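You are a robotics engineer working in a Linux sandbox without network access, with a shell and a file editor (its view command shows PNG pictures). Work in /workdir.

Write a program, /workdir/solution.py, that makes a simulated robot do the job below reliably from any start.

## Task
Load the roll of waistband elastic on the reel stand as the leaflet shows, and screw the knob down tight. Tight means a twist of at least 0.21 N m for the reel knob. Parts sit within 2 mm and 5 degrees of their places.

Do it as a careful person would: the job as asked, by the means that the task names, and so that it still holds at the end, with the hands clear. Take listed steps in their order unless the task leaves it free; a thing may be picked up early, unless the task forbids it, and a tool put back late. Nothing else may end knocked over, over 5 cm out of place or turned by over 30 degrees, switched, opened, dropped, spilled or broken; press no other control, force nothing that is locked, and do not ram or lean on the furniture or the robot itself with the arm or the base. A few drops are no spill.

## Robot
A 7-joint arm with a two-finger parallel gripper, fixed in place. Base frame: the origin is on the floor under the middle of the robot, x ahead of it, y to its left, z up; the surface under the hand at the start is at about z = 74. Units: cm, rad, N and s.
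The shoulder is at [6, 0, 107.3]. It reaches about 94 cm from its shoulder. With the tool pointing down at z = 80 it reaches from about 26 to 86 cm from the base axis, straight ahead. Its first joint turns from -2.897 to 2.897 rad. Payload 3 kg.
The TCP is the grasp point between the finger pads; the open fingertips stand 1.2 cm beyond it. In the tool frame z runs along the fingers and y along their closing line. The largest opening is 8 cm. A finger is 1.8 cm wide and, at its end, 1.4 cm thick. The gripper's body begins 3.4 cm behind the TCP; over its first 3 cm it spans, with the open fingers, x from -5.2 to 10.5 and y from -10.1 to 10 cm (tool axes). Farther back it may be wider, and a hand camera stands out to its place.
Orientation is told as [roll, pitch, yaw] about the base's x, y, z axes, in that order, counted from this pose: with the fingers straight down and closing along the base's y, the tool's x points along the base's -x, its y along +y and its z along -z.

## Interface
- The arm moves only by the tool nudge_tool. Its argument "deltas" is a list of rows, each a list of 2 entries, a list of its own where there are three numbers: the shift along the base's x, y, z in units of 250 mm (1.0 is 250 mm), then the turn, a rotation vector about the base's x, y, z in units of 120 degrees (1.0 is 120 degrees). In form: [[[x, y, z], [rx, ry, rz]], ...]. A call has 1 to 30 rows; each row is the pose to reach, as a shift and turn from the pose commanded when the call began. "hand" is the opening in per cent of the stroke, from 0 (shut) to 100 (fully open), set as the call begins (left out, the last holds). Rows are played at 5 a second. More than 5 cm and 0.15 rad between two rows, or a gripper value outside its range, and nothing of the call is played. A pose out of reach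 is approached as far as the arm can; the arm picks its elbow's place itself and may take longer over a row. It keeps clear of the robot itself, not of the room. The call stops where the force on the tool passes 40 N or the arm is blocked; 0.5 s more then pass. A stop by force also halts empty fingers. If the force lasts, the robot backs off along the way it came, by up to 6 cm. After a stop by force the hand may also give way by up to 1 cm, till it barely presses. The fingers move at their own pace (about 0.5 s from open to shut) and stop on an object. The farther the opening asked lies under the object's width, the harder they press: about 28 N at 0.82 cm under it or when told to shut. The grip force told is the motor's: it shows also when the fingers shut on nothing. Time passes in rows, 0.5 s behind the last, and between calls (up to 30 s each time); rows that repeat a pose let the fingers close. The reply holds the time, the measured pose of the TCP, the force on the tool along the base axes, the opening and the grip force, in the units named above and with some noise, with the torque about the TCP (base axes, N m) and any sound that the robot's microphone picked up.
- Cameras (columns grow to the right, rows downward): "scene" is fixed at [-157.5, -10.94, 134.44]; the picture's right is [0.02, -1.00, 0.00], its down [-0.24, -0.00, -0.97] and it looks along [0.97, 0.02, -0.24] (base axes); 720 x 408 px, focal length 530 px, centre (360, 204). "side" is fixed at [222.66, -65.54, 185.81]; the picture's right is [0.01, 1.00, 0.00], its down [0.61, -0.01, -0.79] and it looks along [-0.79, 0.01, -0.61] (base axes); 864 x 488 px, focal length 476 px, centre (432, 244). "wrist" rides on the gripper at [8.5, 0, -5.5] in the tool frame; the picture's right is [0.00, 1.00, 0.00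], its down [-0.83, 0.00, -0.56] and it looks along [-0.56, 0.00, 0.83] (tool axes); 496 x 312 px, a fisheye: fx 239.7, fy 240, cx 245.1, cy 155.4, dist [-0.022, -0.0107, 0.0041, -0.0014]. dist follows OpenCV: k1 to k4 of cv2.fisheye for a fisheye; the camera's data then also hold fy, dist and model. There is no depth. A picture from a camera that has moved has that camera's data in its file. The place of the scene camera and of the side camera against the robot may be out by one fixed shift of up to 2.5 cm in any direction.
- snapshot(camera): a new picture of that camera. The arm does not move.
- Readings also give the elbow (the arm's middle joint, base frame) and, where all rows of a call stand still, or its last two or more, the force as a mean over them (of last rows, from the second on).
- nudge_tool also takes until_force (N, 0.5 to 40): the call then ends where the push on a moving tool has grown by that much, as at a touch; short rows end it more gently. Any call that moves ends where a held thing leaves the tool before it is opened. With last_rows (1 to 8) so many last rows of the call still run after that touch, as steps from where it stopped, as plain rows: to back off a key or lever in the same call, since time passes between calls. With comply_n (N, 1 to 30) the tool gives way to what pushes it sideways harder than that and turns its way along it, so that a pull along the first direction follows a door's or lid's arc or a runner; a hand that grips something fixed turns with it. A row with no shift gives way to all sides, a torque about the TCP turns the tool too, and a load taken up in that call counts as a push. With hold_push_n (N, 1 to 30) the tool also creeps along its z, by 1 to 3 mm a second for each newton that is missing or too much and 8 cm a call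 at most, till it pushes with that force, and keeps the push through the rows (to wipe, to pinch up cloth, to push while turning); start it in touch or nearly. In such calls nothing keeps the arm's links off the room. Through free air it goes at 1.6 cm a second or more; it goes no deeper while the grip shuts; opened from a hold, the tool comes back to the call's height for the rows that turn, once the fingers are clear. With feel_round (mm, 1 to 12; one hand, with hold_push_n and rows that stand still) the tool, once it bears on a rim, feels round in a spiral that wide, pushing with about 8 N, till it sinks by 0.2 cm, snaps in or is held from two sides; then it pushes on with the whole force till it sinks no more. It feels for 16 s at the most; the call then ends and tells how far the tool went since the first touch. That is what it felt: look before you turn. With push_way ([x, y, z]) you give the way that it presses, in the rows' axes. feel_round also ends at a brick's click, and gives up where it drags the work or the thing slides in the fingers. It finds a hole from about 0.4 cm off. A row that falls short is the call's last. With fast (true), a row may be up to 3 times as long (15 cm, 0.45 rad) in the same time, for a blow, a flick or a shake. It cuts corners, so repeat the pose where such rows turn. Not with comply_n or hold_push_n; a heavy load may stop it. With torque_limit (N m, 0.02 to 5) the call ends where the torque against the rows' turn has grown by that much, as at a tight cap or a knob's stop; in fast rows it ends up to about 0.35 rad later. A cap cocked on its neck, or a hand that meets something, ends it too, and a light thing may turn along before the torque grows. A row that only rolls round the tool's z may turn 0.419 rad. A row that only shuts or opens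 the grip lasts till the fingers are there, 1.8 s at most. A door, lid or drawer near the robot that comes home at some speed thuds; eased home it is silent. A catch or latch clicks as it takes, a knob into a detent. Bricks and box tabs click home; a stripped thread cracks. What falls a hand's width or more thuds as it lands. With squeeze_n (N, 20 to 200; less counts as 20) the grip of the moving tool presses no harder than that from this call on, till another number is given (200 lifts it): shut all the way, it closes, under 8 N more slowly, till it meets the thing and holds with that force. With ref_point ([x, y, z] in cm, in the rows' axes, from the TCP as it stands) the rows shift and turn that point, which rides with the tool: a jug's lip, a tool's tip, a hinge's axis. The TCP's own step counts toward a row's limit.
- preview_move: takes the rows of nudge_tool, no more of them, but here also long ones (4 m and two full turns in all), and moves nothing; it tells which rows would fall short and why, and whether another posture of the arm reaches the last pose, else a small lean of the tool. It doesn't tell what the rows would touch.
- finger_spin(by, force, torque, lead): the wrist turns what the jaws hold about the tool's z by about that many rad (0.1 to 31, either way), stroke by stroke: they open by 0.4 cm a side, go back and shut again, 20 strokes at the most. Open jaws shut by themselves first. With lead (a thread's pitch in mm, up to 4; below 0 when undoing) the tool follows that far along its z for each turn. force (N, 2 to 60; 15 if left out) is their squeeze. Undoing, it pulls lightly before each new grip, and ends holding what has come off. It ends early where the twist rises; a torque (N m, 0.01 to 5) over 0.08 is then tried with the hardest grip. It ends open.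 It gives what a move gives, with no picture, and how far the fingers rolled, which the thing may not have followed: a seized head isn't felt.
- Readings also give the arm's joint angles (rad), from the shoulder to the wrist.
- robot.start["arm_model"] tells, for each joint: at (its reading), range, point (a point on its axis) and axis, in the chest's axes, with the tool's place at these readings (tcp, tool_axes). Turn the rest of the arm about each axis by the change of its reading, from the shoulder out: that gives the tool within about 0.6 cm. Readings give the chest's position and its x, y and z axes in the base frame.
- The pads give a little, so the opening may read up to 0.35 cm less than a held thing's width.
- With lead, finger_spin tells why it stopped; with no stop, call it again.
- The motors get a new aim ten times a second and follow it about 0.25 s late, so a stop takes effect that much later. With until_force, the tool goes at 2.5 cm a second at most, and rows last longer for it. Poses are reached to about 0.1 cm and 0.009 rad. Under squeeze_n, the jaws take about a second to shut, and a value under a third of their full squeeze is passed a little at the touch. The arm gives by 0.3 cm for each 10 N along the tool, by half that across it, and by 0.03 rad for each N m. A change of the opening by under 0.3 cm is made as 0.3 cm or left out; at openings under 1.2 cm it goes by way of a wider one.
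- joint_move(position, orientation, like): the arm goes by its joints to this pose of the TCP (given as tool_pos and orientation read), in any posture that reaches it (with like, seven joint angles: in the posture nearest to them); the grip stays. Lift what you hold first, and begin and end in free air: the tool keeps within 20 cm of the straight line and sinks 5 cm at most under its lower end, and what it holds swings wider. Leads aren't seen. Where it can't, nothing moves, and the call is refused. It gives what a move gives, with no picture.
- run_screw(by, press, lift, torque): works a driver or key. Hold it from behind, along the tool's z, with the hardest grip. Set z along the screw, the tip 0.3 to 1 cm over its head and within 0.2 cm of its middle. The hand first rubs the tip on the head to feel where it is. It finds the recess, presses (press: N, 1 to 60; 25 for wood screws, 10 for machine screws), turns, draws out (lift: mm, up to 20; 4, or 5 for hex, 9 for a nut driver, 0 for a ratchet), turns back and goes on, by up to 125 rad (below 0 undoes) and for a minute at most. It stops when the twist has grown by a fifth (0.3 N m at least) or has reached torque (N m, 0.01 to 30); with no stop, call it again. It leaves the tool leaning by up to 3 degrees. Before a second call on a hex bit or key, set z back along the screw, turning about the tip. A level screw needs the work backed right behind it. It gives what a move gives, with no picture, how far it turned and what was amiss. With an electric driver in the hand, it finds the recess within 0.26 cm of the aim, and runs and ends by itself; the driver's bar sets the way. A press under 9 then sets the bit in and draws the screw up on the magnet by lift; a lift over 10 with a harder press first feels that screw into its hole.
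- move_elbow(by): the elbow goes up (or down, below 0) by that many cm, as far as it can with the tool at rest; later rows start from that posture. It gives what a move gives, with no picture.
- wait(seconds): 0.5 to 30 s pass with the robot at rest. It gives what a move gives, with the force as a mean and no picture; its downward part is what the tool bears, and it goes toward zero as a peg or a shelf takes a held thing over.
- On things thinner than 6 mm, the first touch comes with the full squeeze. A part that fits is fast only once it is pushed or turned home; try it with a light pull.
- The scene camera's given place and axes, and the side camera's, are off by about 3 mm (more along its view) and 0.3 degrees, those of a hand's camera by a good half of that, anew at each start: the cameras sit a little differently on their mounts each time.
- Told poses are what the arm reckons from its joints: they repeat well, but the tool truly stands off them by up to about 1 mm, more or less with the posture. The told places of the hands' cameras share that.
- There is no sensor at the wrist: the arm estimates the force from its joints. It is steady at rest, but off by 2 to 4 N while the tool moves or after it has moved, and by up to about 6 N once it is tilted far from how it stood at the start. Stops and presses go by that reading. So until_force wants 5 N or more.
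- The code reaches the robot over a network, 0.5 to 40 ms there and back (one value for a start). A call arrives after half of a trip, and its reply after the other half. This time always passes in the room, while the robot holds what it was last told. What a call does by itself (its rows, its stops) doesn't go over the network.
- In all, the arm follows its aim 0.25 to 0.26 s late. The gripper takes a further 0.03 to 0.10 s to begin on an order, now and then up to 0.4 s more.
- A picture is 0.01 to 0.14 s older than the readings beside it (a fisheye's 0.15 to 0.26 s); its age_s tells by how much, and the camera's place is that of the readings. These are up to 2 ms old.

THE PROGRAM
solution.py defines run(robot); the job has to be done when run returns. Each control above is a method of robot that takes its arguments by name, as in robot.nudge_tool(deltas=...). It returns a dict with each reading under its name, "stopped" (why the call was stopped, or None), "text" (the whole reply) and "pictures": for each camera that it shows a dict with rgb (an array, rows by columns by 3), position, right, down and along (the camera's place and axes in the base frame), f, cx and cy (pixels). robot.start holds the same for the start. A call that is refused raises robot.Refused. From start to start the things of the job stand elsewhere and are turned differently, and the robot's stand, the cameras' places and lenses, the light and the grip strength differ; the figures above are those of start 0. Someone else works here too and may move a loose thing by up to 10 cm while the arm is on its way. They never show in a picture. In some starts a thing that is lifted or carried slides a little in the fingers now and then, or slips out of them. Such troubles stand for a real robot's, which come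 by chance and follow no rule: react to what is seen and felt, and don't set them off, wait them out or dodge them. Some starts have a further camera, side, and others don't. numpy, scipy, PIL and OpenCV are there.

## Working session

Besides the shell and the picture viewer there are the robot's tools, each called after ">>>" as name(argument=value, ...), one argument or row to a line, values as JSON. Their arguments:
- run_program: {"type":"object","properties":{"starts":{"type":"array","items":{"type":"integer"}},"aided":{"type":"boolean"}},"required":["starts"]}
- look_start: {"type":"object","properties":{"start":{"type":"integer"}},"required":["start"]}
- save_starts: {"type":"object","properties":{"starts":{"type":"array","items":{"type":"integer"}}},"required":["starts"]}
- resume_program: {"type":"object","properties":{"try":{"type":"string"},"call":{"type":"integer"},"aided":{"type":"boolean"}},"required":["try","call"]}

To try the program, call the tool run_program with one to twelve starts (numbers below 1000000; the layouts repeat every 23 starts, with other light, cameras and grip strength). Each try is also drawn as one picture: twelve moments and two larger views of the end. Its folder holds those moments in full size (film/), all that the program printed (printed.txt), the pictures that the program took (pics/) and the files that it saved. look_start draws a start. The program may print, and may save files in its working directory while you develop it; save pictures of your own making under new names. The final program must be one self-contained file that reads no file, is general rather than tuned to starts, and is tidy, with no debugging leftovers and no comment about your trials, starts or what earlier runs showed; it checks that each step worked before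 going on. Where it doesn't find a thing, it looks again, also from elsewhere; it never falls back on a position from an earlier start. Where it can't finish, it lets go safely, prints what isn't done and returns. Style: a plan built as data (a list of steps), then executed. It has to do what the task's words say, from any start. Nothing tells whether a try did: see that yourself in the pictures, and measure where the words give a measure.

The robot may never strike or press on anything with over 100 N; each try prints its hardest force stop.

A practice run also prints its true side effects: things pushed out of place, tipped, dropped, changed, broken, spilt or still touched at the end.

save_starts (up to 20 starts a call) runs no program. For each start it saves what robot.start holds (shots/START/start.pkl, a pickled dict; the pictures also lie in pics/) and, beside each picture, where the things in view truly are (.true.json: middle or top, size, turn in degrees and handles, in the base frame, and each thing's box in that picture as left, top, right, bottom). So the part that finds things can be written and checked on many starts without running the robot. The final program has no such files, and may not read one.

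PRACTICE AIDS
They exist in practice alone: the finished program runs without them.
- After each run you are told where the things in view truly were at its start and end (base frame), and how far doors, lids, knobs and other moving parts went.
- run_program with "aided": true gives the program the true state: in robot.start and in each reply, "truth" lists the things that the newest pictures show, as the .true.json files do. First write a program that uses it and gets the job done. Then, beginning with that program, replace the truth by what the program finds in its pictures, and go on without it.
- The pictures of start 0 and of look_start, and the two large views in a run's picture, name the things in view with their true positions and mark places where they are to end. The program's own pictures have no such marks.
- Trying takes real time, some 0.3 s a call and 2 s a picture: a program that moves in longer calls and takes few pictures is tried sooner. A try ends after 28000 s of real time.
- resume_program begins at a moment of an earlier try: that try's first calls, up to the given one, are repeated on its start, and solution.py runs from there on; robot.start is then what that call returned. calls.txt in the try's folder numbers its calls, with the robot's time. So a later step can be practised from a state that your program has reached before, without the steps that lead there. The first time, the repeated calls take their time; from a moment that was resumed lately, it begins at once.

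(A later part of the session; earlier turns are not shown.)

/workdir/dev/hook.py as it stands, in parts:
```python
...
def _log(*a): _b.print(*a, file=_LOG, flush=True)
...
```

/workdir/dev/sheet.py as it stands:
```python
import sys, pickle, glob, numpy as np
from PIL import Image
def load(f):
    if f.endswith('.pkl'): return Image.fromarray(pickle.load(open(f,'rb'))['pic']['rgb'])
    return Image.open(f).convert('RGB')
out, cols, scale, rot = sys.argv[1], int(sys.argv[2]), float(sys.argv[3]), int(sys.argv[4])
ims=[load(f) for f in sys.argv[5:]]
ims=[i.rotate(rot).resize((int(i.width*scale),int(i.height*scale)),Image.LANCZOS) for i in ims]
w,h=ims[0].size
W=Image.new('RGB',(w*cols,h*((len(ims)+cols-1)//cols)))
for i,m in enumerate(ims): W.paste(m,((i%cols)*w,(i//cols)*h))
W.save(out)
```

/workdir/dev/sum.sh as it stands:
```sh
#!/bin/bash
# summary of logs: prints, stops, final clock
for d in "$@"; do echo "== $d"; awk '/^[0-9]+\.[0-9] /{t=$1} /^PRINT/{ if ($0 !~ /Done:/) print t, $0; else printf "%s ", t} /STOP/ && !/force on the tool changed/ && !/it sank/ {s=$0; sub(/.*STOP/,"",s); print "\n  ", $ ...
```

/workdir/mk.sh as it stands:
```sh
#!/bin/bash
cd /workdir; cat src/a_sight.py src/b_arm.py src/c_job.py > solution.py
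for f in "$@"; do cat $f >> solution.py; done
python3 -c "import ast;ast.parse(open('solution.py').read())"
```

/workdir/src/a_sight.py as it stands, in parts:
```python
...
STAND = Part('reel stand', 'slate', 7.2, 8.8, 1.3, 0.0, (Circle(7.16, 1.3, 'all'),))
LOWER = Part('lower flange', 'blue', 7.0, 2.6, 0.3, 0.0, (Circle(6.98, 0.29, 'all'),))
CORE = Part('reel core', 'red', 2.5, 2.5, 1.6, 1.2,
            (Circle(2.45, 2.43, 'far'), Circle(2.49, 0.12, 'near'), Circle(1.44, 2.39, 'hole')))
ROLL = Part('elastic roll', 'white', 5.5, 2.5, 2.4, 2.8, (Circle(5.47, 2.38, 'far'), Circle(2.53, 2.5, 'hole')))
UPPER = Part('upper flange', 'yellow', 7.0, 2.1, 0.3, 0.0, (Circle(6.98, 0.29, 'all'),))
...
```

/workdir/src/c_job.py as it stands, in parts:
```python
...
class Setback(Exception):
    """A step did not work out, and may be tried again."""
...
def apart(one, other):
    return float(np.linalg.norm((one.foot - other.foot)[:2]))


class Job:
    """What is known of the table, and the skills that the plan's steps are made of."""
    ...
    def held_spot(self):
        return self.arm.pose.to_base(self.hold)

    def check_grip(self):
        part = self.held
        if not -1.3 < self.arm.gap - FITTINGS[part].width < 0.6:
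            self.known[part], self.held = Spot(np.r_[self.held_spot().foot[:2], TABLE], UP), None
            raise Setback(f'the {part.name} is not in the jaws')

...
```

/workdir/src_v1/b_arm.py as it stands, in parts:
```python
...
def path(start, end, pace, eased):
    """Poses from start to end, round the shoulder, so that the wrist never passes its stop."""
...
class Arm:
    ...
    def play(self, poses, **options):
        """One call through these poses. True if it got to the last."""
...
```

```bash
cd /workdir; dev/sum.sh runs/055_start*; for s in 3014 3 10; do grep -n "TRUE reel core" runs/055_start$s/log.txt | tail -22; echo; done
```

```text
== runs/055_start10
16.7 17.8 38.4 42.6 68.8 71.2 PRINT flat; true [38.6, 63.4, 76.0] 0
96.8 PRINT dropped rim true [33.1, 70.3, 76.5] 90 from stand 10.6
96.8 117.2 PRINT    LYING (array([33.21, 70.28, 76.35]), 'tilt 89', 'az -29') true ([33.1, 70.3, 76.5], 90, 61.0)
151.0 PRINT flat; true [38.8, 63.3, 76.0] 0
175.1 PRINT dropped drop true [-17.2, 4.0, 7.0] 33 from stand 81.6
175.1 207.3 PRINT Stopped: the reel core was not found. Not done: drop; drop; put the core over its hub.

== runs/055_start3
1.8 2.9 21.9 26.4 53.2 55.4 PRINT flat; true [54.8, -38.4, 76.0] 0
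79.9 PRINT dropped rim true [69.8, -27.8, 76.5] 90 from stand 12.1
79.9 98.0 PRINT    LYING (array([ 69.84, -27.71,  76.49]), 'tilt 89', 'az 52') true ([69.8, -27.8, 76.5], 90, 143.0)
130.9 PRINT flat; true [54.7, -38.4, 76.0] 180
153.6 PRINT dropped drop true [50.5, -6.9, 76.0] 0 from stand 18.4
153.6 159.0 PRINT flat; true [50.5, -6.9, 76.0] 0
180.2 PRINT dropped rim true [55.4, -15.2, 76.7] 54 from stand 8.8
180.2 198.5 PRINT    LYING (array([ 55.37, -15.23,  76.78]), 'tilt 52', 'az 112') true ([55.4, -15.2, 76.7], 54, -128.0)
230.6 PRINT flat; true [52.4, 5.2, 75.8] 14
249.6 PRINT dropped drop true [48.5, -14.2, 75.8] 167 from stand 13.6
249.6 275.7 
== runs/055_start3014
3.6 4.7 23.4 27.7 
   39.1 carry<bring_over_stand<mount STOP  stopped in row 5: the held thing left the tool; the commanded pose is
39.1 PRINT Trying again: the lower flange is not in the jaws.

   51.6 carry<bring_over_stand<mount STOP  stopped in row 4: the held thing left the tool; the commanded pose is
51.6 PRINT Trying again: the lower flange is not in the jaws.
79.5 81.7 PRINT flat; true [39.3, 67.0, 76.0] 0
107.2 PRINT dropped rim true [31.4, 62.1, 76.5] 90 from stand 10.4
107.2 126.9 PRINT    LYING (array([31.46, 62.05, 76.48]), 'tilt 90', 'az 160') true ([31.4, 62.1, 76.5], 90, 70.0)
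169.3 PRINT flat; true [-2.2, 60.6, 76.0] 0
188.4 PRINT dropped drop true [32.4, 59.4, 75.5] 174 from stand 13.1
188.4 192.9 PRINT flat; true [32.4, 59.4, 75.5] 174
215.2 PRINT dropped rim true [15.6, 67.1, 76.7] 129 from stand 9.2
215.2 233.4 PRINT    LYING (array([15.63, 67.08, 76.78]), 'tilt 49', 'az -147') true ([15.6, 67.1, 76.7], 129, 7.0)
267.1 PRINT flat; true [-2.5, 60.7, 76.0] 180
285.0 PRINT dropped drop true [23.2, 48.1, 75.2] 0 from stand 21.8
285.0 318.2 
210:      TRUE reel core [-2.4, 60.8, 79.4] tilt 20 yaw -133.0 [77.3, 81.5] in hand [ 0.03 -0.03 -0.12]
212:      TRUE reel core [-2.5, 60.8, 76.8] tilt 20 yaw -133.0 [74.7, 78.9] in hand [ 0.08 -0.02 -0.06]
214:      TRUE reel core [-2.2, 60.6, 76.0] tilt 0 yaw -136.0 [74.8, 77.3] 
225:      TRUE reel core [29.1, 65.0, 84.5] tilt 54 yaw 157.0 [81.0, 88.1] in hand [ 0.1  -0.06  0.74]
227:      TRUE reel core [29.1, 65.0, 83.0] tilt 54 yaw 157.0 [79.5, 86.6] in hand [ 0.13 -0.07  0.74]
229:      TRUE reel core [32.4, 59.4, 75.5] tilt 174 yaw -92.0 [73.9, 77.1] 
245:      TRUE reel core [32.1, 59.0, 75.3] tilt 180 yaw -97.0 [74.0, 76.5] 
247:      TRUE reel core [14.7, 63.4, 86.6] tilt 105 yaw 39.0 [83.3, 89.9] in hand [0.31 0.02 0.72]
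249:      TRUE reel core [15.0, 68.0, 79.5] tilt 105 yaw 44.0 [76.2, 82.9] in hand [0.31 0.03 0.72]
251:      TRUE reel core [14.9, 68.1, 78.0] tilt 105 yaw 44.0 [74.7, 81.4] in hand [ 0.24 -0.01  0.69]
253:      TRUE reel core [15.6, 67.1, 76.7] tilt 129 yaw 7.0 [73.5, 79.8] 
276:      TRUE reel core [-2.6, 60.7, 78.2] tilt 177 yaw -8.0 [76.8, 79.5] in hand [-0.18 -0.05  0.34]
278:      TRUE reel core [-2.5, 60.7, 76.1] tilt 177 yaw -8.0 [74.8, 77.5] in hand [-0.26 -0.11  0.33]
280:      TRUE reel core [-2.5, 60.7, 76.0] tilt 180 yaw -8.0 [74.8, 77.3] 
291:      TRUE reel core [26.0, 60.9, 85.6] tilt 146 yaw -71.0 [82.9, 88.4] in hand [ 0.06 -0.09  0.76]
293:      TRUE reel core [25.9, 60.9, 84.2] tilt 146 yaw -71.0 [81.4, 86.9] in hand [ 0.15 -0.04  0.67]
295:      TRUE reel core [22.9, 48.0, 75.3] tilt 1 yaw 28.0 [74.0, 76.6] 
297:      TRUE reel core [23.2, 48.1, 75.2] tilt 0 yaw 38.0 [74.0, 76.5] 
324:      TRUE reel core [24.5, 69.7, 85.5] tilt 1 yaw 43.0 [84.2, 86.8] in hand [ 0.05 -0.05  0.98]
330:      TRUE reel core [24.5, 69.8, 81.4] tilt 0 yaw 43.0 [80.1, 82.6] in hand [ 0.01 -0.11  0.95]
341:      TRUE reel core [24.4, 69.9, 78.7] tilt 1 yaw 43.0 [77.4, 80.0] in hand [ 0.03 -0.08  0.97]
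346:      TRUE reel core [24.4, 69.9, 78.5] tilt 0 yaw 43.0 [77.3, 79.8] 

184:      TRUE reel core [54.8, -37.7, 77.7] tilt 155 yaw 39.0 [75.1, 80.2] in hand [ 0.56 -0.01  0.3 ]
186:      TRUE reel core [54.7, -38.4, 76.0] tilt 180 yaw 69.0 [74.8, 77.3] 
217:      TRUE reel core [58.5, -15.7, 86.4] tilt 126 yaw 5.0 [83.2, 89.5] in hand [0.27 0.02 0.66]
219:      TRUE reel core [58.5, -15.8, 85.3] tilt 126 yaw 5.0 [82.2, 88.5] in hand [ 0.19 -0.02  0.67]
221:      TRUE reel core [58.5, -15.7, 83.8] tilt 126 yaw 5.0 [80.7, 87.0] in hand [0.25 0.   0.73]
223:      TRUE reel core [50.5, -6.9, 76.1] tilt 0 yaw 144.0 [74.8, 77.3] 
241:      TRUE reel core [56.1, -13.6, 86.6] tilt 75 yaw -167.0 [83.0, 90.2] in hand [ 0.24 -0.04  0.69]
243:      TRUE reel core [56.1, -13.6, 79.5] tilt 75 yaw -167.0 [76.0, 83.1] in hand [ 0.21 -0.01  0.71]
245:      TRUE reel core [56.1, -13.7, 78.0] tilt 75 yaw -167.0 [74.5, 81.6] in hand [ 0.23 -0.05  0.76]
247:      TRUE reel core [55.4, -15.2, 76.7] tilt 54 yaw -128.0 [73.1, 80.3] 
268:      TRUE reel core [52.4, 4.1, 78.1] tilt 3 yaw -116.0 [76.7, 79.6] in hand [-0.33  0.03  0.32]
270:      TRUE reel core [52.4, 4.1, 76.2] tilt 3 yaw -116.0 [74.7, 77.6] in hand [-0.28  0.    0.3 ]
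272:      TRUE reel core [52.4, 5.2, 75.8] tilt 14 yaw -115.0 [73.8, 77.8] 
282:      TRUE reel core [52.4, 5.5, 75.8] tilt 13 yaw -116.0 [73.8, 77.7] 
284:      TRUE reel core [55.1, -20.8, 84.7] tilt 59 yaw -160.0 [81.1, 88.2] in hand [0.51 0.07 1.24]
286:      TRUE reel core [55.1, -20.8, 83.2] tilt 59 yaw -160.0 [79.6, 86.8] in hand [0.46 0.03 1.25]
288:      TRUE reel core [48.5, -13.6, 76.0] tilt 164 yaw -119.0 [73.9, 78.1] 
290:      TRUE reel core [48.5, -14.2, 75.8] tilt 167 yaw -120.0 [73.8, 77.8] 
312:      TRUE reel core [58.5, -23.4, 85.7] tilt 179 yaw -126.0 [84.4, 87.0] in hand [-0.07 -0.01  0.91]
318:      TRUE reel core [58.5, -23.6, 81.4] tilt 180 yaw -126.0 [80.1, 82.7] in hand [-0.11 -0.02  0.93]
329:      TRUE reel core [58.6, -23.6, 78.9] tilt 180 yaw -126.0 [77.6, 80.1] in hand [-0.09 -0.03  0.89]
334:      TRUE reel core [58.6, -23.5, 78.5] tilt 180 yaw -126.0 [77.3, 79.8] 

3:      TRUE reel core [38.6, 63.4, 76.0] tilt 0 yaw 165.0 [74.8, 77.3] 
148:      TRUE reel core [38.8, 63.3, 76.1] tilt 0 yaw 166.0 [74.8, 77.3] 
150:      TRUE reel core [27.9, 60.1, 86.6] tilt 74 yaw 81.0 [83.3, 89.8] in hand [ 0.27 -0.03  0.53]
152:      TRUE reel core [31.1, 69.2, 79.6] tilt 75 yaw 79.0 [76.4, 82.8] in hand [ 0.21 -0.01  0.48]
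154:      TRUE reel core [31.1, 69.3, 78.1] tilt 75 yaw 79.0 [74.9, 81.3] in hand [0.24 0.04 0.51]
156:      TRUE reel core [32.7, 69.6, 76.5] tilt 90 yaw 61.0 [73.9, 79.1] 
158:      TRUE reel core [33.1, 70.3, 76.5] tilt 90 yaw 61.0 [73.2, 79.8] 
198:      TRUE reel core [38.5, 63.6, 78.6] tilt 15 yaw 26.0 [76.5, 80.7] in hand [-0.53 -0.04  0.06]
200:      TRUE reel core [38.5, 63.6, 76.6] tilt 15 yaw 26.0 [74.6, 78.7] in hand [-0.59 -0.02  0.08]
202:      TRUE reel core [38.8, 63.3, 76.0] tilt 0 yaw 23.0 [74.8, 77.3] 
232:      TRUE reel core [22.5, 61.6, 86.6] tilt 69 yaw -58.0 [82.8, 90.3] in hand [ 0.26 -0.    0.43]
234:      TRUE reel core [24.1, 67.2, 86.8] tilt 69 yaw -58.0 [83.1, 90.5] in hand [ 0.24 -0.05  0.49]
236:      TRUE reel core [24.1, 67.2, 85.3] tilt 69 yaw -58.0 [81.6, 89.1] in hand [ 0.19 -0.04  0.49]
238:      TRUE reel core [14.9, 53.5, 76.5] tilt 90 yaw -149.0 [73.0, 80.0] 
240:      TRUE reel core [-16.1, 35.1, 76.5] tilt 90 yaw 31.0 [73.3, 79.7] 
242:      TRUE reel core [-17.2, 4.0, 7.0] tilt 33 yaw -179.0 [4.1, 9.9] 
246:      TRUE reel core [-17.2, 2.8, 5.8] tilt 0 yaw 176.0 [4.6, 7.1] 
```

```bash
cd /workdir && grep -l "left the tool" runs/*/log.txt | while read f; do grep -n -A8 "left the tool" $f | awk -v f=$f '/left the tool/{match($0,/stopped in row [0-9]+/); r=substr($0,RSTART+15,RLENGTH-15); match($0,/\} \[[^]]*\]/); p=substr($0,RSTART+2,RLENGTH-2); split($2,a,"<"); printf "\n%s %s row %s of %s at %s", substr(f,6,14), a[2], r, $3, p} /PRINT Trying/{sub(/.*Trying again: the /,""); printf " | %s", substr($0,1,13)} /TRUE/{if(!s[$0]++){sub(/.*TRUE/,""); printf " |%s", substr($0,1,45)}}'; done | cut -c1-230
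```

```text
010_start48/lo bring_over_stand row 6 of 17 at [60.09, -36.58, 81.26] | reel core [58.0, -39.8, 76.0] tilt 0 yaw -84 | reel core is 
011_start5/log bring_over_stand row 8 of 19 at [57.43, -34.52, 81.23] | reel core [55.6, -37.9, 76.0] tilt 0 yaw -84 | reel core is 
011_start59/lo bring_over_stand row 6 of 21 at [56.99, -23.97, 81.48] | lower flange [55.1, -20.2, 76.1] tilt 0 yaw  | lower flange 
011_start59/lo bring_over_stand row 8 of 20 at [68.94, -25.12, 83.63] | upper flange [69.1, -24.8, 75.8] tilt 0 yaw  | upper flange 
015_start73/lo bring_over_stand row 4 of 22 at [51.3, -11.17, 81.54] | lower flange 
015_start73/lo bring_over_stand row 5 of 23 at [68.95, -8.6, 81.12] | upper flange 
015_start75/lo bring_over_stand row 5 of 20 at [11.18, 74.86, 81.02] | upper flange 
015_start83/lo bring_over_stand row 9 of 23 at [57.51, -53.68, 80.92] | reel knob [59.8, -62.5, 75.9] tilt 180 yaw 1 | reel knob is 
015_start90/lo bring_over_stand row 9 of 26 at [66.11, -6.28, 81.85] | upper flange [67.6, -2.6, 75.8] tilt 0 yaw - | upper flange 
017_start1000/ bring_over_stand row 6 of 22 at [69.24, -17.63, 81.06] | upper flange 
021_start83/lo right_knob row 13 of 15 at [60.61, -20.23, 86.84] | reel knob [59.0, -12.7, 76.1] tilt 179 yaw 4 | reel knob is  | reel knob [58.9, -12.5, 75.8] tilt 180 yaw 2
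021_start83/lo right_knob row 21 of 24 at [60.63, -20.29, 86.81] | reel knob [69.7, -21.5, 76.4] tilt 79 yaw 49 | reel knob is  | reel knob [68.6, -22.7, 76.4] tilt 90 yaw -1
022_start1010/ line_up row 5 of 5 at [56.23, -24.94, 83.55] | elastic roll 
022_start1011/ bring_over_stand row 5 of 21 at [63.5, -41.37, 81.56] | elastic roll 
022_start1015/ bring_over_stand row 5 of 24 at [53.22, 1.82, 81.47] | lower flange 
022_start1016/ bring_over_stand row 7 of 23 at [68.17, -11.93, 81.03] | upper flange 
024_start1018/ bring_over_stand row 4 of 20 at [10.22, 75.27, 81.01] | upper flange 
024_start1019/ bring_over_stand row 5 of 24 at [54.06, 68.55, 83.03] | elastic roll 
024_start1019/ bring_over_stand row 5 of 22 at [50.7, 61.17, 80.66] | reel knob is 
029_start1015/ bring_over_stand row 5 of 21 at [69.35, -6.72, 81.1] | upper flange 
029_start2014/ bring_over_stand row 5 of 21 at [69.83, -22.2, 81.08] | upper flange 
032_start2000/ bring_over_stand row 8 of 21 at [68.07, -5.92, 81.93] | upper flange [68.7, -4.5, 75.8] tilt 0 yaw - | upper flange 
032_start2000/ _drop row 10 of 21 at [60.5, -8.29, 86.84] | reel knob [61.0, -5.2, 75.8] tilt 0 yaw -11. | reel knob is 
032_start2001/ bring_over_stand row 8 of 17 at [34.63, 62.27, 84.08] | reel core [34.6, 62.2, 75.7] tilt 11 yaw 172 | reel core is 
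032_start2001/ right_knob row 5 of 28 at [2.9, 68.79, 82.28] | reel knob [2.4, 68.1, 76.4] tilt 90 yaw 139. | reel knob is 
032_start2005/ bring_over_stand row 5 of 21 at [59.05, -55.19, 81.2] | reel core [58.9, -55.8, 76.0] tilt 0 yaw -95 | reel core is 
032_start2008/ _drop row 4 of 30 at [10.37, 63.88, 86.76] | reel knob [10.0, 64.7, 76.0] tilt 14 yaw -13 | reel knob is  | reel knob [10.2, 64.7, 75.8] tilt 0 yaw -140
032_start2011/ right_knob row 20 of 30 at [30.86, 58.93, 86.65] | reel knob [30.6, 64.2, 75.6] tilt 87 yaw 113 | reel knob is  | reel knob [29.6, 67.2, 75.6] tilt 90 yaw -73
032_start2011/ right_knob row 11 of 23 at [6.51, 63.96, 86.79] | reel knob [-19.6, 59.6, 76.0] tilt 115 yaw 1 | reel knob is  | reel knob [-55.7, 51.0, 23.4] tilt 87 yaw -1 | reel knob [-86.2, 41.7, 1.9] tilt 107 yaw -7 | reel kno
033_start2001/ right_knob row 12 of 12 at [1.64, 63.88, 86.83] | reel knob [-5.3, 63.4, 76.0] tilt 140 yaw -1 | reel knob is  | reel knob [-8.8, 62.4, 75.0] tilt 180 yaw -1
033_start2003/ bring_over_stand row 4 of 17 at [58.93, -39.98, 81.27] | reel core [58.6, -40.9, 76.0] tilt 0 yaw -87 | reel core is 
033_start2003/ bring_over_stand row 5 of 17 at [59.87, -37.56, 81.24] | reel core [58.2, -40.2, 76.0] tilt 0 yaw -85 | reel core is 
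033_start2003/ bring_over_stand row 5 of 17 at [59.32, -37.81, 81.25] | reel core [58.3, -40.1, 76.0] tilt 0 yaw -82 | reel core is 
033_start2003/ right_knob row 27 of 30 at [67.72, -7.03, 86.68] | reel knob [69.1, -7.9, 75.8] tilt 0 yaw -156 | reel knob is 
033_start2003/ _take row 5 of 8 at [69.11, -7.9, 84.21] | reel knob [67.1, -14.5, 75.5] tilt 164 yaw 1 | reel knob is 
033_start2003/ _drop row 10 of 30 at [66.51, -15.85, 86.73] | reel knob [67.0, -11.5, 75.8] tilt 0 yaw 91. | reel knob is 
033_start2003/ _take row 5 of 8 at [66.96, -11.54, 85.25] | reel knob [62.1, -11.6, 75.8] tilt 180 yaw 1 | reel knob is 
033_start2003/ right_knob row 28 of 30 at [66.79, -3.92, 86.84] | reel knob [75.3, 6.4, 75.6] tilt 66 yaw -46. | reel knob is  | reel knob [63.0, 13.3, 75.6] tilt 90 yaw 155 | reel knob [49.6, 19.5, 75.6] tilt 90 yaw -25
033_start2003/ right_knob row 7 of 30 at [50.94, 21.99, 86.03] | reel knob [51.6, 23.6, 75.0] tilt 180 yaw -5 | reel knob is 
033_start2004/ bring_over_stand row 4 of 24 at [52.58, 3.46, 81.42] | lower flange [52.5, 4.2, 76.1] tilt 7 yaw -9 | lower flange 
033_start2004/ right_knob row 20 of 30 at [58.72, -32.23, 86.81] | reel knob [53.8, -36.1, 75.8] tilt 0 yaw -17 | reel knob is 
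033_start2004/ right_knob row 6 of 30 at [54.13, -37.54, 85.39] | reel knob [52.7, -39.1, 76.4] tilt 90 yaw -4 | reel knob is 
033_start2004/ right_knob row 4 of 17 at [60.46, -8.45, 86.8] | reel knob [60.6, 6.7, 76.0] tilt 111 yaw 42. | reel knob is  | reel knob [69.3, 21.7, 75.6] tilt 90 yaw 38. | reel knob [89.1, 36.9, 75.6] tilt 90 yaw -14
033_start2010/ bring_over_stand row 5 of 17 at [36.81, 60.73, 81.3] | reel core [41.0, 59.6, 76.0] tilt 0 yaw -5.0 | reel core is 
033_start2010/ _take row 5 of 8 at [1.21, 65.84, 84.34] | reel knob is 
033_start2013/ bring_over_stand row 9 of 24 at [56.88, -11.32, 81.41] | lower flange [55.4, -6.5, 76.1] tilt 0 yaw - | lower flange 
033_start2013/ _drop row 5 of 17 at [50.34, -46.64, 86.88] | reel knob [52.6, -48.9, 75.8] tilt 0 yaw -67 | reel knob is 
033_start2013/ _drop row 27 of 30 at [57.31, -48.36, 86.85] | reel knob [56.5, -48.1, 76.4] tilt 90 yaw -1 | reel knob is 
033_start2013/ right_knob row 4 of 30 at [57.83, -49.55, 81.15] | reel knob [55.9, -46.0, 76.1] tilt 45 yaw 15 | reel knob is  | reel knob [55.8, -45.9, 76.1] tilt 47 yaw 15
033_start2013/ right_knob row 5 of 15 at [61.12, -11.49, 86.87] | reel knob [61.9, -17.4, 75.9] tilt 178 yaw 2 | reel knob is  | reel knob [62.1, -19.2, 75.5] tilt 161 yaw 3
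034_start2001/ right_knob row 23 of 23 at [1.28, 66.02, 79.38] | reel knob [1.8, 69.9, 75.8] tilt 180 yaw 74. | reel knob is 
034_start2003/ _drop row 13 of 23 at [56.25, -39.71, 86.88] | reel knob [56.1, -39.8, 75.9] tilt 0 yaw 57. | reel knob is 
034_start2003/ _drop row 8 of 23 at [55.0, -41.05, 86.83] | reel knob [54.8, -44.3, 75.9] tilt 180 yaw - | reel knob is  | reel knob [54.9, -44.1, 75.8] tilt 180 yaw -
034_start2004/ right_knob row 6 of 15 at [56.07, -43.17, 79.19] | reel knob [56.2, -42.6, 76.4] tilt 90 yaw -3 | reel knob is 
034_start2004/ right_knob row 10 of 13 at [60.44, -44.68, 78.54] | reel knob [60.0, -46.0, 76.1] tilt 24 yaw -9 | reel knob is  | reel knob [59.8, -46.5, 76.1] tilt 47 yaw -8
034_start2011/ bring_over_stand row 5 of 22 at [4.98, 63.35, 81.45] | lower flange 
034_start2011/ _drop row 19 of 28 at [22.36, 62.69, 86.65] | reel knob [25.0, 66.1, 75.1] tilt 180 yaw 42 | reel knob is 
034_start2011/ _drop row 10 of 30 at [9.39, 63.94, 86.77] | reel knob [6.2, 63.9, 75.8] tilt 0 yaw -39.0 | reel knob is 
034_start2011/ bring_over_stand row 5 of 21 at [42.61, 64.51, 80.87] | reel knob [41.0, 61.3, 75.8] tilt 180 yaw 60 | reel knob is 
035_start2020/ bring_over_stand row 14 of 17 at [58.35, -26.71, 86.32] | reel core is 
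035_start2020/ bring_over_stand row 4 of 19 at [64.05, -39.01, 81.66] | elastic roll 
035_start2024/ bring_over_stand row 6 of 21 at [7.27, 73.92, 81.06] | upper flange 
036_start2034/ bring_over_stand row 5 of 22 at [3.78, 62.83, 81.48] | lower flange 
036_start2038/ bring_over_stand row 6 of 19 at [54.91, -53.57, 81.17] | reel core is 
036_start2038/ bring_over_stand row 4 of 18 at [54.32, -54.8, 81.27] | reel core is 
036_start2038/ bring_over_stand row 11 of 23 at [58.55, -50.84, 80.82] | reel knob is 
036_start2039/ bring_over_stand row 5 of 17 at [62.62, -44.64, 80.74] | reel knob is 
036_start2039/ right_knob row 9 of 30 at [61.03, -50.41, 79.53] | reel knob is 
045_start2034/ bring_over_stand row 5 of 22 at [47.2, 71.27, 81.69] | elastic roll [50.5, 74.2, 76.0] tilt 0 yaw - | elastic roll 
045_start2034/ bring_over_stand row 14 of 19 at [16.94, 77.08, 86.36] | upper flange [11.0, 78.8, 77.2] tilt 11 yaw  | upper flange 
055_start3014/ bring_over_stand row 5 of 24 at [-0.55, 61.63, 81.45] | lower flange 
055_start3014/ bring_over_stand row 4 of 24 at [-1.94, 60.92, 81.67] | lower flange 
```

```bash
cd /workdir && cat > dev/exp_late.py <<'EOF'

_RNG = [None]; _DROPS = {}
_carry = Job.carry
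def _carry2(self, *goals):
    part = self.held
    if _sys._getframe(1).f_code.co_name == 'bring_over_stand' and _DROPS.get(part, 0) < WANT.get(part, 0):
        if _RNG[0] is None: _RNG[0] = np.random.default_rng(int(abs(self.arm.robot.start['tool_pos'][0]) * 100) + SEED)
        _DROPS[part] = _DROPS.get(part, 0) + 1
        poses = [pose for ends in zip((self.arm.aim,) + goals, goals) for pose in path(*ends, 2.0, True)]
        k = int(_RNG[0].integers(len(poses) - 7, len(poses) - 1))
        self.arm.play(poses[:k], hand=0)
        self.check_grip()
        self.arm.play(poses[k:k + 2], hand=(self.arm.gap + 0.6) / 8 * 100)
        self.arm.play([self.arm.aim] * 2)
        self.arm.play([self.arm.aim] * 3, hand=0)
        t = _T[part.name]
        _log('PRINT dropped', part.name, 'row', k, 'of', len(poses), 'hand-stand %.1f' % apart(self.held_spot(), self.known[STAND]), 'true', t['centre'], t['tilt'], 'from stand %.1f' % np.linalg.norm((t['centre'] - self.known[STAND].foot)[:2]), 'gap', self.arm.gap)
        self.check_grip()
        raise Setback('test')
    return _carry(self, *goals)
Job.carry = _carry2
SEED = 2
WANT = {LOWER: 1, CORE: 1, ROLL: 1, UPPER: 1}
PLAN = PLAN[:-2]
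EOF
./mk.sh dev/hook.py dev/exp_late.py
```

```text
(no output)
```

>>> run_program(
  starts=[1,2,4,6,7,8],
  aided=true,
)

```text
start 1: the program ran to its end; ended at 200 s after 111 calls; force stops 0; side effects: none; picture: runs/056_start1/film.png
truly, at the start (base frame, cm): reel stand middle [24.4, 69.8, 78.4], turned 0.0 degrees; lower flange middle [-2.5, 60.8, 76.1], turned 42.0 degrees; reel core middle [39.3, 67.0, 76.0], turned 121.0 degrees; elastic roll middle [41.2, 80.5, 76.0], turned 25.0 degrees; upper flange middle [4.5, 80.5, 75.8], turned 0.0 degrees; reel knob middle [47.6, 65.9, 75.8], turned -177.0 degrees
truly, at the end (base frame, cm): reel stand middle [24.4, 69.8, 78.4], turned 0.0 degrees; lower flange middle [24.4, 69.8, 78.4], turned 24.0 degrees; reel core middle [24.5, 69.8, 78.6], turned 137.0 degrees; elastic roll middle [31.2, 75.1, 77.5], turned 37.0 degrees; upper flange middle [4.5, 80.5, 75.8], turned 0.0 degrees; reel knob middle [47.6, 65.9, 75.8], turned -177.0 degrees; flange board middle [4.5, 72.5, 74.4], turned 0.0 degrees
Trying again: the lower flange is not in the jaws.
Trying again: the reel core is not in the jaws.
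Trying again: the elastic roll is not in the jaws.
Stopped: the elastic roll was not found. Not done: put the roll over the core; centre the roll; put the upper flange on.

start 2: the program ran to its end; ended at 242 s after 132 calls; force stops 0; side effects: none; picture: runs/056_start2/film.png
truly, at the start (base frame, cm): reel stand middle [63.9, -25.1, 78.4], turned -94.0 degrees; lower flange middle [59.5, -4.5, 76.1], turned -90.0 degrees; reel core middle [58.5, -41.0, 76.0], turned -90.0 degrees; elastic roll middle [73.0, -54.1, 75.9], turned 166.0 degrees; upper flange middle [75.5, -4.5, 75.8], turned -90.0 degrees; reel knob middle [60.4, -48.5, 75.8], turned 8.0 degrees
truly, at the end (base frame, cm): reel stand middle [63.9, -25.1, 78.4], turned -94.0 degrees; lower flange middle [63.9, -25.1, 78.3], turned -95.0 degrees; reel core middle [63.9, -25.0, 78.6], turned 21.0 degrees; elastic roll middle [67.8, -31.5, 78.0], turned 170.0 degrees; upper flange middle [75.5, -4.5, 75.8], turned -90.0 degrees; reel knob middle [60.4, -48.5, 75.8], turned 8.0 degrees; flange board middle [67.5, -4.5, 74.4], turned -90.0 degrees
Trying again: the lower flange is not in the jaws.
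Trying again: the reel core is not in the jaws.
Trying again: the elastic roll is not in the jaws.
Stopped: the elastic roll was not found. Not done: put the roll over the core; centre the roll; put the upper flange on.

start 4: the program ran to its end; ended at 290 s after 194 calls; force stops 0; side effects: none; picture: runs/056_start4/film.png
truly, at the start (base frame, cm): reel stand middle [63.4, -32.1, 78.4], turned -89.0 degrees; lower flange middle [50.9, -10.4, 76.1], turned -97.0 degrees; reel core middle [53.4, -47.8, 76.0], turned -92.0 degrees; elastic roll middle [70.1, -60.3, 76.0], turned -30.0 degrees; upper flange middle [69.4, -6.6, 75.8], turned -88.0 degrees; reel knob middle [53.6, -57.6, 75.8], turned -89.0 degrees
truly, at the end (base frame, cm): reel stand middle [70.2, -33.3, 78.4], turned -89.0 degrees; lower flange middle [70.2, -33.3, 78.3], turned -104.0 degrees; reel core middle [70.2, -33.3, 78.5], turned -75.0 degrees; elastic roll middle [70.2, -33.3, 78.5], turned -21.0 degrees; upper flange middle [70.2, -33.3, 80.8], turned -105.0 degrees; reel knob middle [53.6, -57.6, 75.8], turned -89.0 degrees; leaflet middle [89.5, -34.5, 87.3], turned -90.0 degrees; flange board middle [61.6, -14.2, 74.4], turned -88.0 degrees; elastic board middle [61.0, -53.0, 74.4], turned -89.0 degrees; cut length middle [105.0, -29.0, 114.5], its own corners [[103.8, -20.0, 97.0], [102.9, -38.4, 97.7], [106.7, -38.3, 96.9], [104.9, -19.6, 97.9]], 6% lying open
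Trying again: the lower flange is not in the jaws.
Trying again: the lower flange is not in the jaws.
Trying again: the lower flange is not in the jaws.
Trying again: the reel core is not in the jaws.
Trying again: the elastic roll is not in the jaws.
Trying again: the elastic roll is not in the jaws.
Trying again: the upper flange is not in the jaws.
Trying again: the upper flange is not in the jaws.

start 6: the program ran to its end; ended at 230 s after 159 calls; force stops 0; side effects: none; picture: runs/056_start6/film.png
truly, at the start (base frame, cm): reel stand middle [30.0, 67.7, 78.4], turned -11.0 degrees; lower flange middle [9.5, 59.5, 76.1], turned 0.0 degrees; reel core middle [46.0, 59.7, 76.0], turned -49.0 degrees; elastic roll middle [57.0, 71.6, 76.0], turned 168.0 degrees; upper flange middle [9.5, 75.5, 75.8], turned 0.0 degrees; reel knob middle [54.0, 58.5, 75.8], turned 0.0 degrees; flange board middle [9.5, 67.5, 74.4], turned 0.0 degrees
truly, at the end (base frame, cm): reel stand middle [30.0, 67.7, 78.4], turned -11.0 degrees; lower flange middle [30.1, 67.7, 78.3], turned -15.0 degrees; reel core middle [30.0, 67.6, 78.5], turned -128.0 degrees; elastic roll middle [30.0, 67.6, 78.5], turned 176.0 degrees; upper flange middle [30.0, 67.7, 80.8], turned -13.0 degrees; reel knob middle [54.0, 58.5, 75.8], turned 0.0 degrees; elastic board middle [49.5, 66.0, 74.4], turned 0.0 degrees; flange board middle [9.5, 67.5, 74.4], turned 0.0 degrees; leaflet middle [29.5, 94.5, 87.3], turned 0.0 degrees
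Trying again: the lower flange is not in the jaws.
Trying again: the reel core is not in the jaws.
Trying again: the elastic roll is not in the jaws.
Trying again: the upper flange is not in the jaws.

start 7: the program ran to its end; ended at 190 s after 114 calls; force stops 0; side effects: none; picture: runs/056_start7/film.png
truly, at the start (base frame, cm): reel stand middle [27.8, 64.9, 78.4], turned 1.0 degrees; lower flange middle [9.1, 56.7, 76.1], turned 172.0 degrees; reel core middle [43.5, 60.6, 76.0], turned -71.0 degrees; elastic roll middle [57.2, 71.9, 76.0], turned 171.0 degrees; upper flange middle [9.5, 75.5, 75.8], turned 0.0 degrees; reel knob middle [51.8, 60.9, 75.8], turned 63.0 degrees
truly, at the end (base frame, cm): reel stand middle [27.8, 64.9, 78.4], turned 1.0 degrees; lower flange middle [27.8, 64.9, 78.4], turned 154.0 degrees; reel core middle [27.8, 64.9, 78.6], turned -63.0 degrees; elastic roll middle [35.5, 67.0, 77.6], turned 180.0 degrees; upper flange middle [9.5, 75.5, 75.8], turned 0.0 degrees; reel knob middle [51.9, 60.9, 75.8], turned 63.0 degrees; flange board middle [9.5, 67.5, 74.4], turned 0.0 degrees
Trying again: the lower flange is not in the jaws.
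Trying again: the reel core is not in the jaws.
Trying again: the elastic roll is not in the jaws.
Stopped: the elastic roll was not found. Not done: put the roll over the core; centre the roll; put the upper flange on.

start 8: the program ran to its end; ended at 233 s after 157 calls; force stops 0; side effects: none; picture: runs/056_start8/film.png
truly, at the start (base frame, cm): reel stand middle [62.8, -34.9, 78.4], turned -82.0 degrees; lower flange middle [54.5, -14.5, 76.1], turned -90.0 degrees; reel core middle [53.3, -51.4, 76.0], turned -92.0 degrees; elastic roll middle [64.0, -62.5, 76.0], turned -162.0 degrees; upper flange middle [70.5, -14.5, 75.8], turned -90.0 degrees; reel knob middle [53.0, -59.4, 75.8], turned -92.0 degrees; flange board middle [62.5, -14.5, 74.4], turned -90.0 degrees
truly, at the end (base frame, cm): reel stand middle [62.8, -34.9, 78.4], turned -82.0 degrees; lower flange middle [62.8, -35.0, 78.3], turned -103.0 degrees; reel core middle [62.9, -34.9, 78.5], turned -13.0 degrees; elastic roll middle [62.9, -35.0, 78.5], turned -152.0 degrees; upper flange middle [62.8, -35.0, 80.8], turned -119.0 degrees; reel knob middle [53.1, -59.4, 75.8], turned -92.0 degrees; flange board middle [62.5, -14.5, 74.4], turned -90.0 degrees; elastic board middle [60.7, -55.2, 74.4], turned -92.0 degrees; leaflet middle [89.5, -34.5, 87.3], turned -90.0 degrees
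Trying again: the lower flange is not in the jaws.
Trying again: the reel core is not in the jaws.
Trying again: the elastic roll is not in the jaws.
Trying again: the upper flange is not in the jaws.
```

```bash
cd /workdir; md5sum solution.py final_v1.py; dev/sum.sh runs/056_start* | grep -v "Trying again"; for s in 1 2 7; do echo "--- $s"; awk '/PRINT dropped elastic/{f=1} f' runs/056_start$s/log.txt | grep -E "^snap|fit elastic|TRUE elastic" | head -14; done
```

```text
595cfb5545340c0c101dcc2fed6f4766  solution.py
4ec3c7c40e692ad52bdaa43ec5e2d4e5  final_v1.py
== runs/056_start1
16.6 17.8 36.7 41.0 
   52.4 _carry2<bring_over_stand<mount STOP  stopped in row 4: the held thing left the tool; the commanded pose is
79.0 95.8 PRINT dropped reel core row 9 of 14 hand-stand 5.5 true [35.0, 66.7, 75.8] 15 from stand 11.1 gap 0.0
127.1 154.2 PRINT dropped elastic roll row 14 of 17 hand-stand 0.6 true [31.2, 75.1, 77.5] 25 from stand 8.6 gap 0.0
195.2 PRINT Stopped: the elastic roll was not found. Not done: put the roll over the core; centre the roll; put the upper flange on.

== runs/056_start2
2.2 3.3 24.7 29.0 44.8 PRINT dropped lower flange row 13 of 18 hand-stand 4.2 true [62.5, -15.9, 76.7] 5 from stand 9.3 gap 0.0
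71.1 89.0 PRINT dropped reel core row 8 of 15 hand-stand 10.3 true [56.7, -31.9, 76.5] 90 from stand 10.0 gap 0.0
170.8 194.7 PRINT dropped elastic roll row 19 of 23 hand-stand 2.2 true [67.8, -31.5, 78.0] 33 from stand 7.5 gap 0.0
237.8 PRINT Stopped: the elastic roll was not found. Not done: put the roll over the core; centre the roll; put the upper flange on.

== runs/056_start4
2.0 11.2 35.1 41.3 
   52.8 _carry2<bring_over_stand<mount STOP  stopped in row 5: the held thing left the tool; the commanded pose is

   64.5 carry<_carry2<bring_over_stand STOP  stopped in row 6: the held thing left the tool; the commanded pose is

   78.7 carry<_carry2<bring_over_stand STOP  stopped in row 10: the held thing left the tool; the commanded pose i
106.3 125.8 PRINT dropped reel core row 15 of 18 hand-stand 0.9 true [65.9, -37.3, 78.4] 2 from stand 5.8 gap 0.0
152.5 185.7 PRINT dropped elastic roll row 16 of 20 hand-stand 2.8 true [70.4, -42.0, 77.7] 18 from stand 8.7 gap 0.0

   200.7 carry<_carry2<bring_over_stand STOP  stopped in row 7: the held thing left the tool; the commanded pose is
227.1 240.3 
   251.7 _carry2<bring_over_stand<mount STOP  stopped in row 5: the held thing left the tool; the commanded pose is

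   264.0 carry<_carry2<bring_over_stand STOP  stopped in row 7: the held thing left the tool; the commanded pose is
289.9 
== runs/056_start6
4.6 5.7 26.9 31.0 47.3 PRINT dropped lower flange row 14 of 19 hand-stand 4.2 true [22.2, 65.3, 77.2] 9 from stand 8.1 gap 0.0
74.4 91.9 PRINT dropped reel core row 10 of 16 hand-stand 8.3 true [30.7, 57.3, 75.2] 180 from stand 10.3 gap 0.0
119.0 141.2 PRINT dropped elastic roll row 13 of 20 hand-stand 11.3 true [44.4, 70.1, 76.0] 0 from stand 14.7 gap 0.0
175.5 188.1 203.8 PRINT dropped upper flange row 12 of 18 hand-stand 7.8 true [17.6, 72.6, 77.1] 11 from stand 13.4 gap 0.0
230.3 
== runs/056_start7
2.8 3.9 23.5 27.7 43.3 PRINT dropped lower flange row 11 of 18 hand-stand 9.3 true [14.0, 59.0, 76.1] 0 from stand 14.8 gap 0.0
71.4 
   85.1 _carry2<bring_over_stand<mount STOP  stopped in row 8: the held thing left the tool; the commanded pose is
118.0 142.8 PRINT dropped elastic roll row 18 of 22 hand-stand 2.8 true [35.5, 67.0, 77.6] 27 from stand 8.1 gap 0.0
185.2 PRINT Stopped: the elastic roll was not found. Not done: put the roll over the core; centre the roll; put the upper flange on.

== runs/056_start8
1.4 2.5 21.6 25.8 41.9 PRINT dropped lower flange row 13 of 19 hand-stand 6.8 true [59.0, -23.9, 76.6] 4 from stand 11.5 gap 0.0
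68.1 86.7 PRINT dropped reel core row 13 of 17 hand-stand 2.8 true [53.1, -42.2, 75.3] 179 from stand 12.2 gap 0.0
116.3 141.6 PRINT dropped elastic roll row 13 of 20 hand-stand 11.3 true [63.4, -49.3, 76.0] 0 from stand 14.5 gap 0.0
177.6 189.8 206.3 PRINT dropped upper flange row 16 of 18 hand-stand 0.1 true [67.9, -26.0, 78.7] 25 from stand 10.2 gap 0.0
232.6 
--- 1
snap 30 look<look<close_look
   fit elastic roll measure_guess 1 [31.48 74.6  75.3 ] tilt [-1.2   3.91] q 0.42 moved [-0.56 -0.78  0.9 ] err [ 0.26 -0.42 -0.95]
   fit elastic roll measure_guess 1 [22.47 93.5  73.92] tilt [8.08 2.44] q 0.42 moved [-0.07  1.13 -0.48] err [-8.56 18.46 -2.35]
   fit elastic roll measure_guess 1 [28.95 73.54 76.98] tilt [6.82 4.58] q 0.41 moved [-0.11 -0.33 -0.32] err [-2.11 -1.46  0.72]
   fit elastic roll measure_guess 1 [30.23 75.46 77.74] tilt [8.45 1.46] q 0.43 moved [ 0.13 -0.33 -1.16] err [-0.79  0.39  1.47]
snap 31 look<look<find
   fit elastic roll measure_guess 1 [31.12 75.43 74.14] tilt [0.34 0.3 ] q 0.41 moved [-0.34 -0.35 -0.26] err [-0.07  0.34 -2.11]
   fit elastic roll measure_guess 1 [ 8.96 91.54 73.89] tilt [0.22 0.78] q 0.64 moved [-0.01  0.27 -0.51] err [-22.24  16.46  -2.36]
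   fit elastic roll measure_guess 1 [28.51 71.51 79.69] tilt [10.04  5.27] q 0.57 moved [-0.45 -0.58 -0.11] err [-2.47 -3.47  3.41]
   fit elastic roll measure_guess 1 [29.54 73.44 76.96] tilt [0.25 0.34] q 0.44 moved [-0.87 -0.34 -0.34] err [-1.65 -1.65  0.71]
   fit elastic roll measure_guess 1 [28.71 72.17 78.92] tilt [5.94 6.53] q 0.55 moved [-0.54 -0.41  0.02] err [-2.36 -2.79  2.66]
snap 32 look<look<find
   fit elastic roll measure_guess 1 [31.4  76.12 74.37] tilt [0.41 0.11] q 0.57 moved [-0.02  0.49 -0.03] err [ 0.21  1.03 -1.88]
   fit elastic roll measure_guess 1 [ 9.27 90.5  74.35] tilt [-0.02  0.63] q 0.59 moved [ 0.1   0.36 -0.05] err [-21.93  15.42  -1.9 ]
--- 2
snap 35 look<look<close_look
   fit elastic roll measure_guess 1 [ 67.57 -31.74  75.31] tilt [ 6.41 -4.47] q 0.35 moved [-0.01  0.67  0.91] err [-0.09 -0.33 -1.45]
   fit elastic roll measure_guess 1 [ 87.56 -30.47  75.11] tilt [8.03 6.52] q 0.48 moved [0.23 0.19 0.71] err [19.93  1.18 -1.66]
   fit elastic roll measure_guess 1 [ 87.39 -39.22  74.31] tilt [0.   0.38] q 0.40 moved [ 0.05  0.19 -0.09] err [19.59 -7.71 -2.44]
   fit elastic roll measure_guess 1 [ 82.56 -35.24  74.18] tilt [-0.52 -1.3 ] q 0.36 moved [ 0.22 -0.34 -0.22] err [14.74 -3.77 -2.57]
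   fit elastic roll measure_guess 1 [ 67.43 -30.07  76.45] tilt [2.02 0.37] q 0.30 moved [ 0.03  0.02 -0.85] err [-0.32  1.44 -0.3 ]
   fit elastic roll measure_guess 1 [ 68.44 -31.04  78.33] tilt [ 0.63 -8.03] q 0.30 moved [-0.06 -0.59 -0.57] err [0.65 0.29 1.57]
snap 36 look<look<find
   fit elastic roll measure_guess 1 [ 68.17 -31.03  74.22] tilt [-0.01  0.16] q 0.43 moved [-0.25  0.8  -0.18] err [ 0.37  0.47 -2.53]
   fit elastic roll measure_guess 1 [85.67 -9.72 74.47] tilt [ 0.08 -0.11] q 0.53 moved [-0.25 -0.38  0.07] err [17.88 21.78 -2.28]
   fit elastic roll measure_guess 1 [ 85.64 -31.09  74.47] tilt [0.   0.35] q 0.38 moved [-1.03 -0.51  0.07] err [17.84  0.41 -2.28]
   fit elastic roll measure_guess 1 [ 65.08 -28.23  79.73] tilt [ 3.57 -8.64] q 0.48 moved [-0.39  1.28 -0.07] err [-2.64  3.09  2.97]
   fit elastic roll measure_guess 1 [ 66.83 -30.    76.7 ] tilt [ 2.89 -6.86] q 0.44 moved [ 0.02  0.49 -0.6 ] err [-0.91  1.35 -0.06]
   fit elastic roll measure_guess 1 [ 65.35 -28.63  78.98] tilt [ 3.19 -5.37] q 0.44 moved [-0.58  1.26  0.08] err [-2.38  2.76  2.22]
--- 7
snap 33 look<look<close_look
   fit elastic roll measure_guess 1 [35.42 66.92 74.75] tilt [8.66 3.72] q 0.47 moved [-0.89 -0.09  0.35] err [ 0.11 -0.   -1.61]
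   fit elastic roll measure_guess 1 [34.87 88.9  74.39] tilt [-0.04  0.34] q 0.35 moved [-0.19  1.4  -0.01] err [-0.63 21.91 -1.96]
   fit elastic roll measure_guess 1 [28.05 85.12 74.05] tilt [2.3  5.72] q 0.35 moved [ 0.24 -1.63 -0.35] err [-7.4  18.25 -2.31]
   fit elastic roll measure_guess 1 [33.03 66.92 76.88] tilt [9.11 2.82] q 0.40 moved [-0.6  -0.02 -0.42] err [-2.27 -0.02  0.51]
   fit elastic roll measure_guess 1 [34.89 67.66 77.99] tilt [10.41 -1.55] q 0.32 moved [ 0.68 -0.04 -0.91] err [-0.39  0.63  1.62]
snap 34 look<look<find
   fit elastic roll measure_guess 1 [35.74 68.02 74.4 ] tilt [ 0.21 -0.04] q 0.48 moved [-0.16  0.37  0.  ] err [ 0.25  1.02 -1.95]
   fit elastic roll measure_guess 1 [14.1  86.07 74.11] tilt [ 0.05 -0.04] q 0.55 moved [-0.3  -0.32 -0.29] err [-21.4   19.07  -2.24]
   fit elastic roll measure_guess 1 [32.84 64.92 78.99] tilt [7.67 1.82] q 0.56 moved [-0.49 -0.15 -0.81] err [-2.5  -2.04  2.63]
   fit elastic roll measure_guess 1 [35.01 66.77 76.49] tilt [ 2.51 -4.03] q 0.47 moved [ 0.08  0.31 -0.81] err [-0.44 -0.32  0.14]
   fit elastic roll measure_guess 1 [32.89 64.97 78.86] tilt [7.18 1.72] q 0.54 moved [-1.03 -0.56 -0.04] err [-2.45 -1.99  2.5 ]
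snap 35 look<look<find
   fit elastic roll measure_guess 1 [35.73 67.92 74.46] tilt [-0.02 -0.12] q 0.51 moved [-0.07  0.07  0.06] err [ 0.23  0.91 -1.89]
```

```bash
cd /workdir && python3 dev/sheet.py /tmp/s.png 3 1.0 0 runs/056_start1/snap_030.pkl runs/056_start2/snap_035.pkl runs/056_start7/snap_033.pkl runs/056_start1/snap_031.pkl runs/056_start2/snap_036.pkl runs/056_start7/snap_034.pkl; cat dev/ev.py; sed -n '/def lift_off/,/def let_go/p' src/c_job.py
```

```text
import sys, glob, json, pickle, time; sys.path.insert(0,'/workdir/src')
from a_sight import *
R0=np.diag([-1.,1.,-1.])
def mk(pic,st):
    return View(pic,np.array(st['tool_pos'],float),Rotation.from_euler('xyz',st['orientation']).as_matrix()@R0,st['finger_gap'])
def load(f):
    d=pickle.load(open(f,'rb')); return mk(d['pic'],d['state']),{t['name']:t for t in d['truth'] or []}
def shot(s):
    d=pickle.load(open(f'/workdir/shots/{s}/start.pkl','rb')); g=glob.glob(f'/workdir/shots/{s}/pics/*wrist*.true.json')
    return mk(d['pictures']['wrist'],d),{t['name']:t for t in json.load(open(g[0]))['things']}
def true(T,p):
    t=T[p.name]; z=np.mean(t['foot_top_z'])-p.height/2 if not t['tilt'] else t['centre'][2]-p.height/2
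    return Spot(np.array([*t['centre'][:2],z]),UP)
def draw(v,items,scale=2,mask=True):
    im=v.image.copy()
    if mask: im[v.clear==0]=im[v.clear==0]*0.6+[0,60,0]
    im=cv2.resize(im.clip(0,255).astype(np.uint8),None,fx=scale,fy=scale,interpolation=cv2.INTER_CUBIC)
    for p,s in items:
        for view,h,arms,pix,ac,w,span in edge_points(v,p,s,0):
            for q in v.project(s.at(h)+arms): cv2.circle(im,tuple(((q+.5)*scale-.5).round().astype(int)),1,(255,0,255),-1)
    return im
def sheet(ims,cols,out='/tmp/a.png'):
    while len(ims)%cols: ims.append(0*ims[0])
    cv2.imwrite(out,np.vstack([np.hstack(ims[i:i+cols]) for i in range(0,len(ims),cols)])[...,::-1])
def zoom(v,p,s,reach=0.0,size=600,pad=12):
    E=edge_points(v,p,s,reach); P=np.vstack([v.project(s.at(c.height)+c.radius*s.spokes(24)) for c in p.circles])
    c=(P.min(0)+P.max(0))/2; half=(P.max(0)-P.min(0)).max()/2+pad; k=size/(2*half)
    M=np.array([[k,0,size/2-k*c[0]],[0,k,size/2-k*c[1]]])
    im=v.image.copy(); im[v.clear==0]=im[v.clear==0]*0.7+[0,40,0]
    im=cv2.warpAffine(im,M,(size,size),flags=cv2.INTER_CUBIC).clip(0,255).astype(np.uint8)
    f=lambda q: tuple((M@[*q,1]).round().astype(int))
    for view,h,arms,pix,ac,w,span in E:
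        for q,e,ww in zip(v.project(s.at(h)+arms),pix,w):
            cv2.circle(im,f(q),1,(255,0,255),-1)
            if ww>0: cv2.circle(im,f(e),2,(0,255,0) if ww>.6 else (255,128,0),1)
    return im
    def lift_off(self, height):
        """Draw the held part back up to this height. False if it holds fast on the stand against a light pull."""
        free = any(self.arm.creep(self.lifted_to(TABLE + height), pace=0.15) for _ in range(3))
        self.check_grip()
        return free

    def thread_on(self):
        """Slide the held part over the spindle, the hub or the core."""
        entry = FITTINGS[self.held].entry
        for _ in range(3):
            self.line_up(entry + 0.5)
            if not self.lower(0.25) and self.foot_height() > entry - 0.6:
                self.arm.press(7)
                if self.foot_height() > entry - 0.7:
                    self.arm.feel_for_hole(8)
                self.arm.ease_off(self.known[STAND].foot[2] + FITTINGS[self.held].lowest)
                self.check_grip()
            self.measure_hold(self.arm.look())
            if self.foot_height() < entry - 0.4 or not self.lift_off(entry + 1.2):
                return
        raise Setback(f'the {self.held.name} does not go on')

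    def let_go(self):
```

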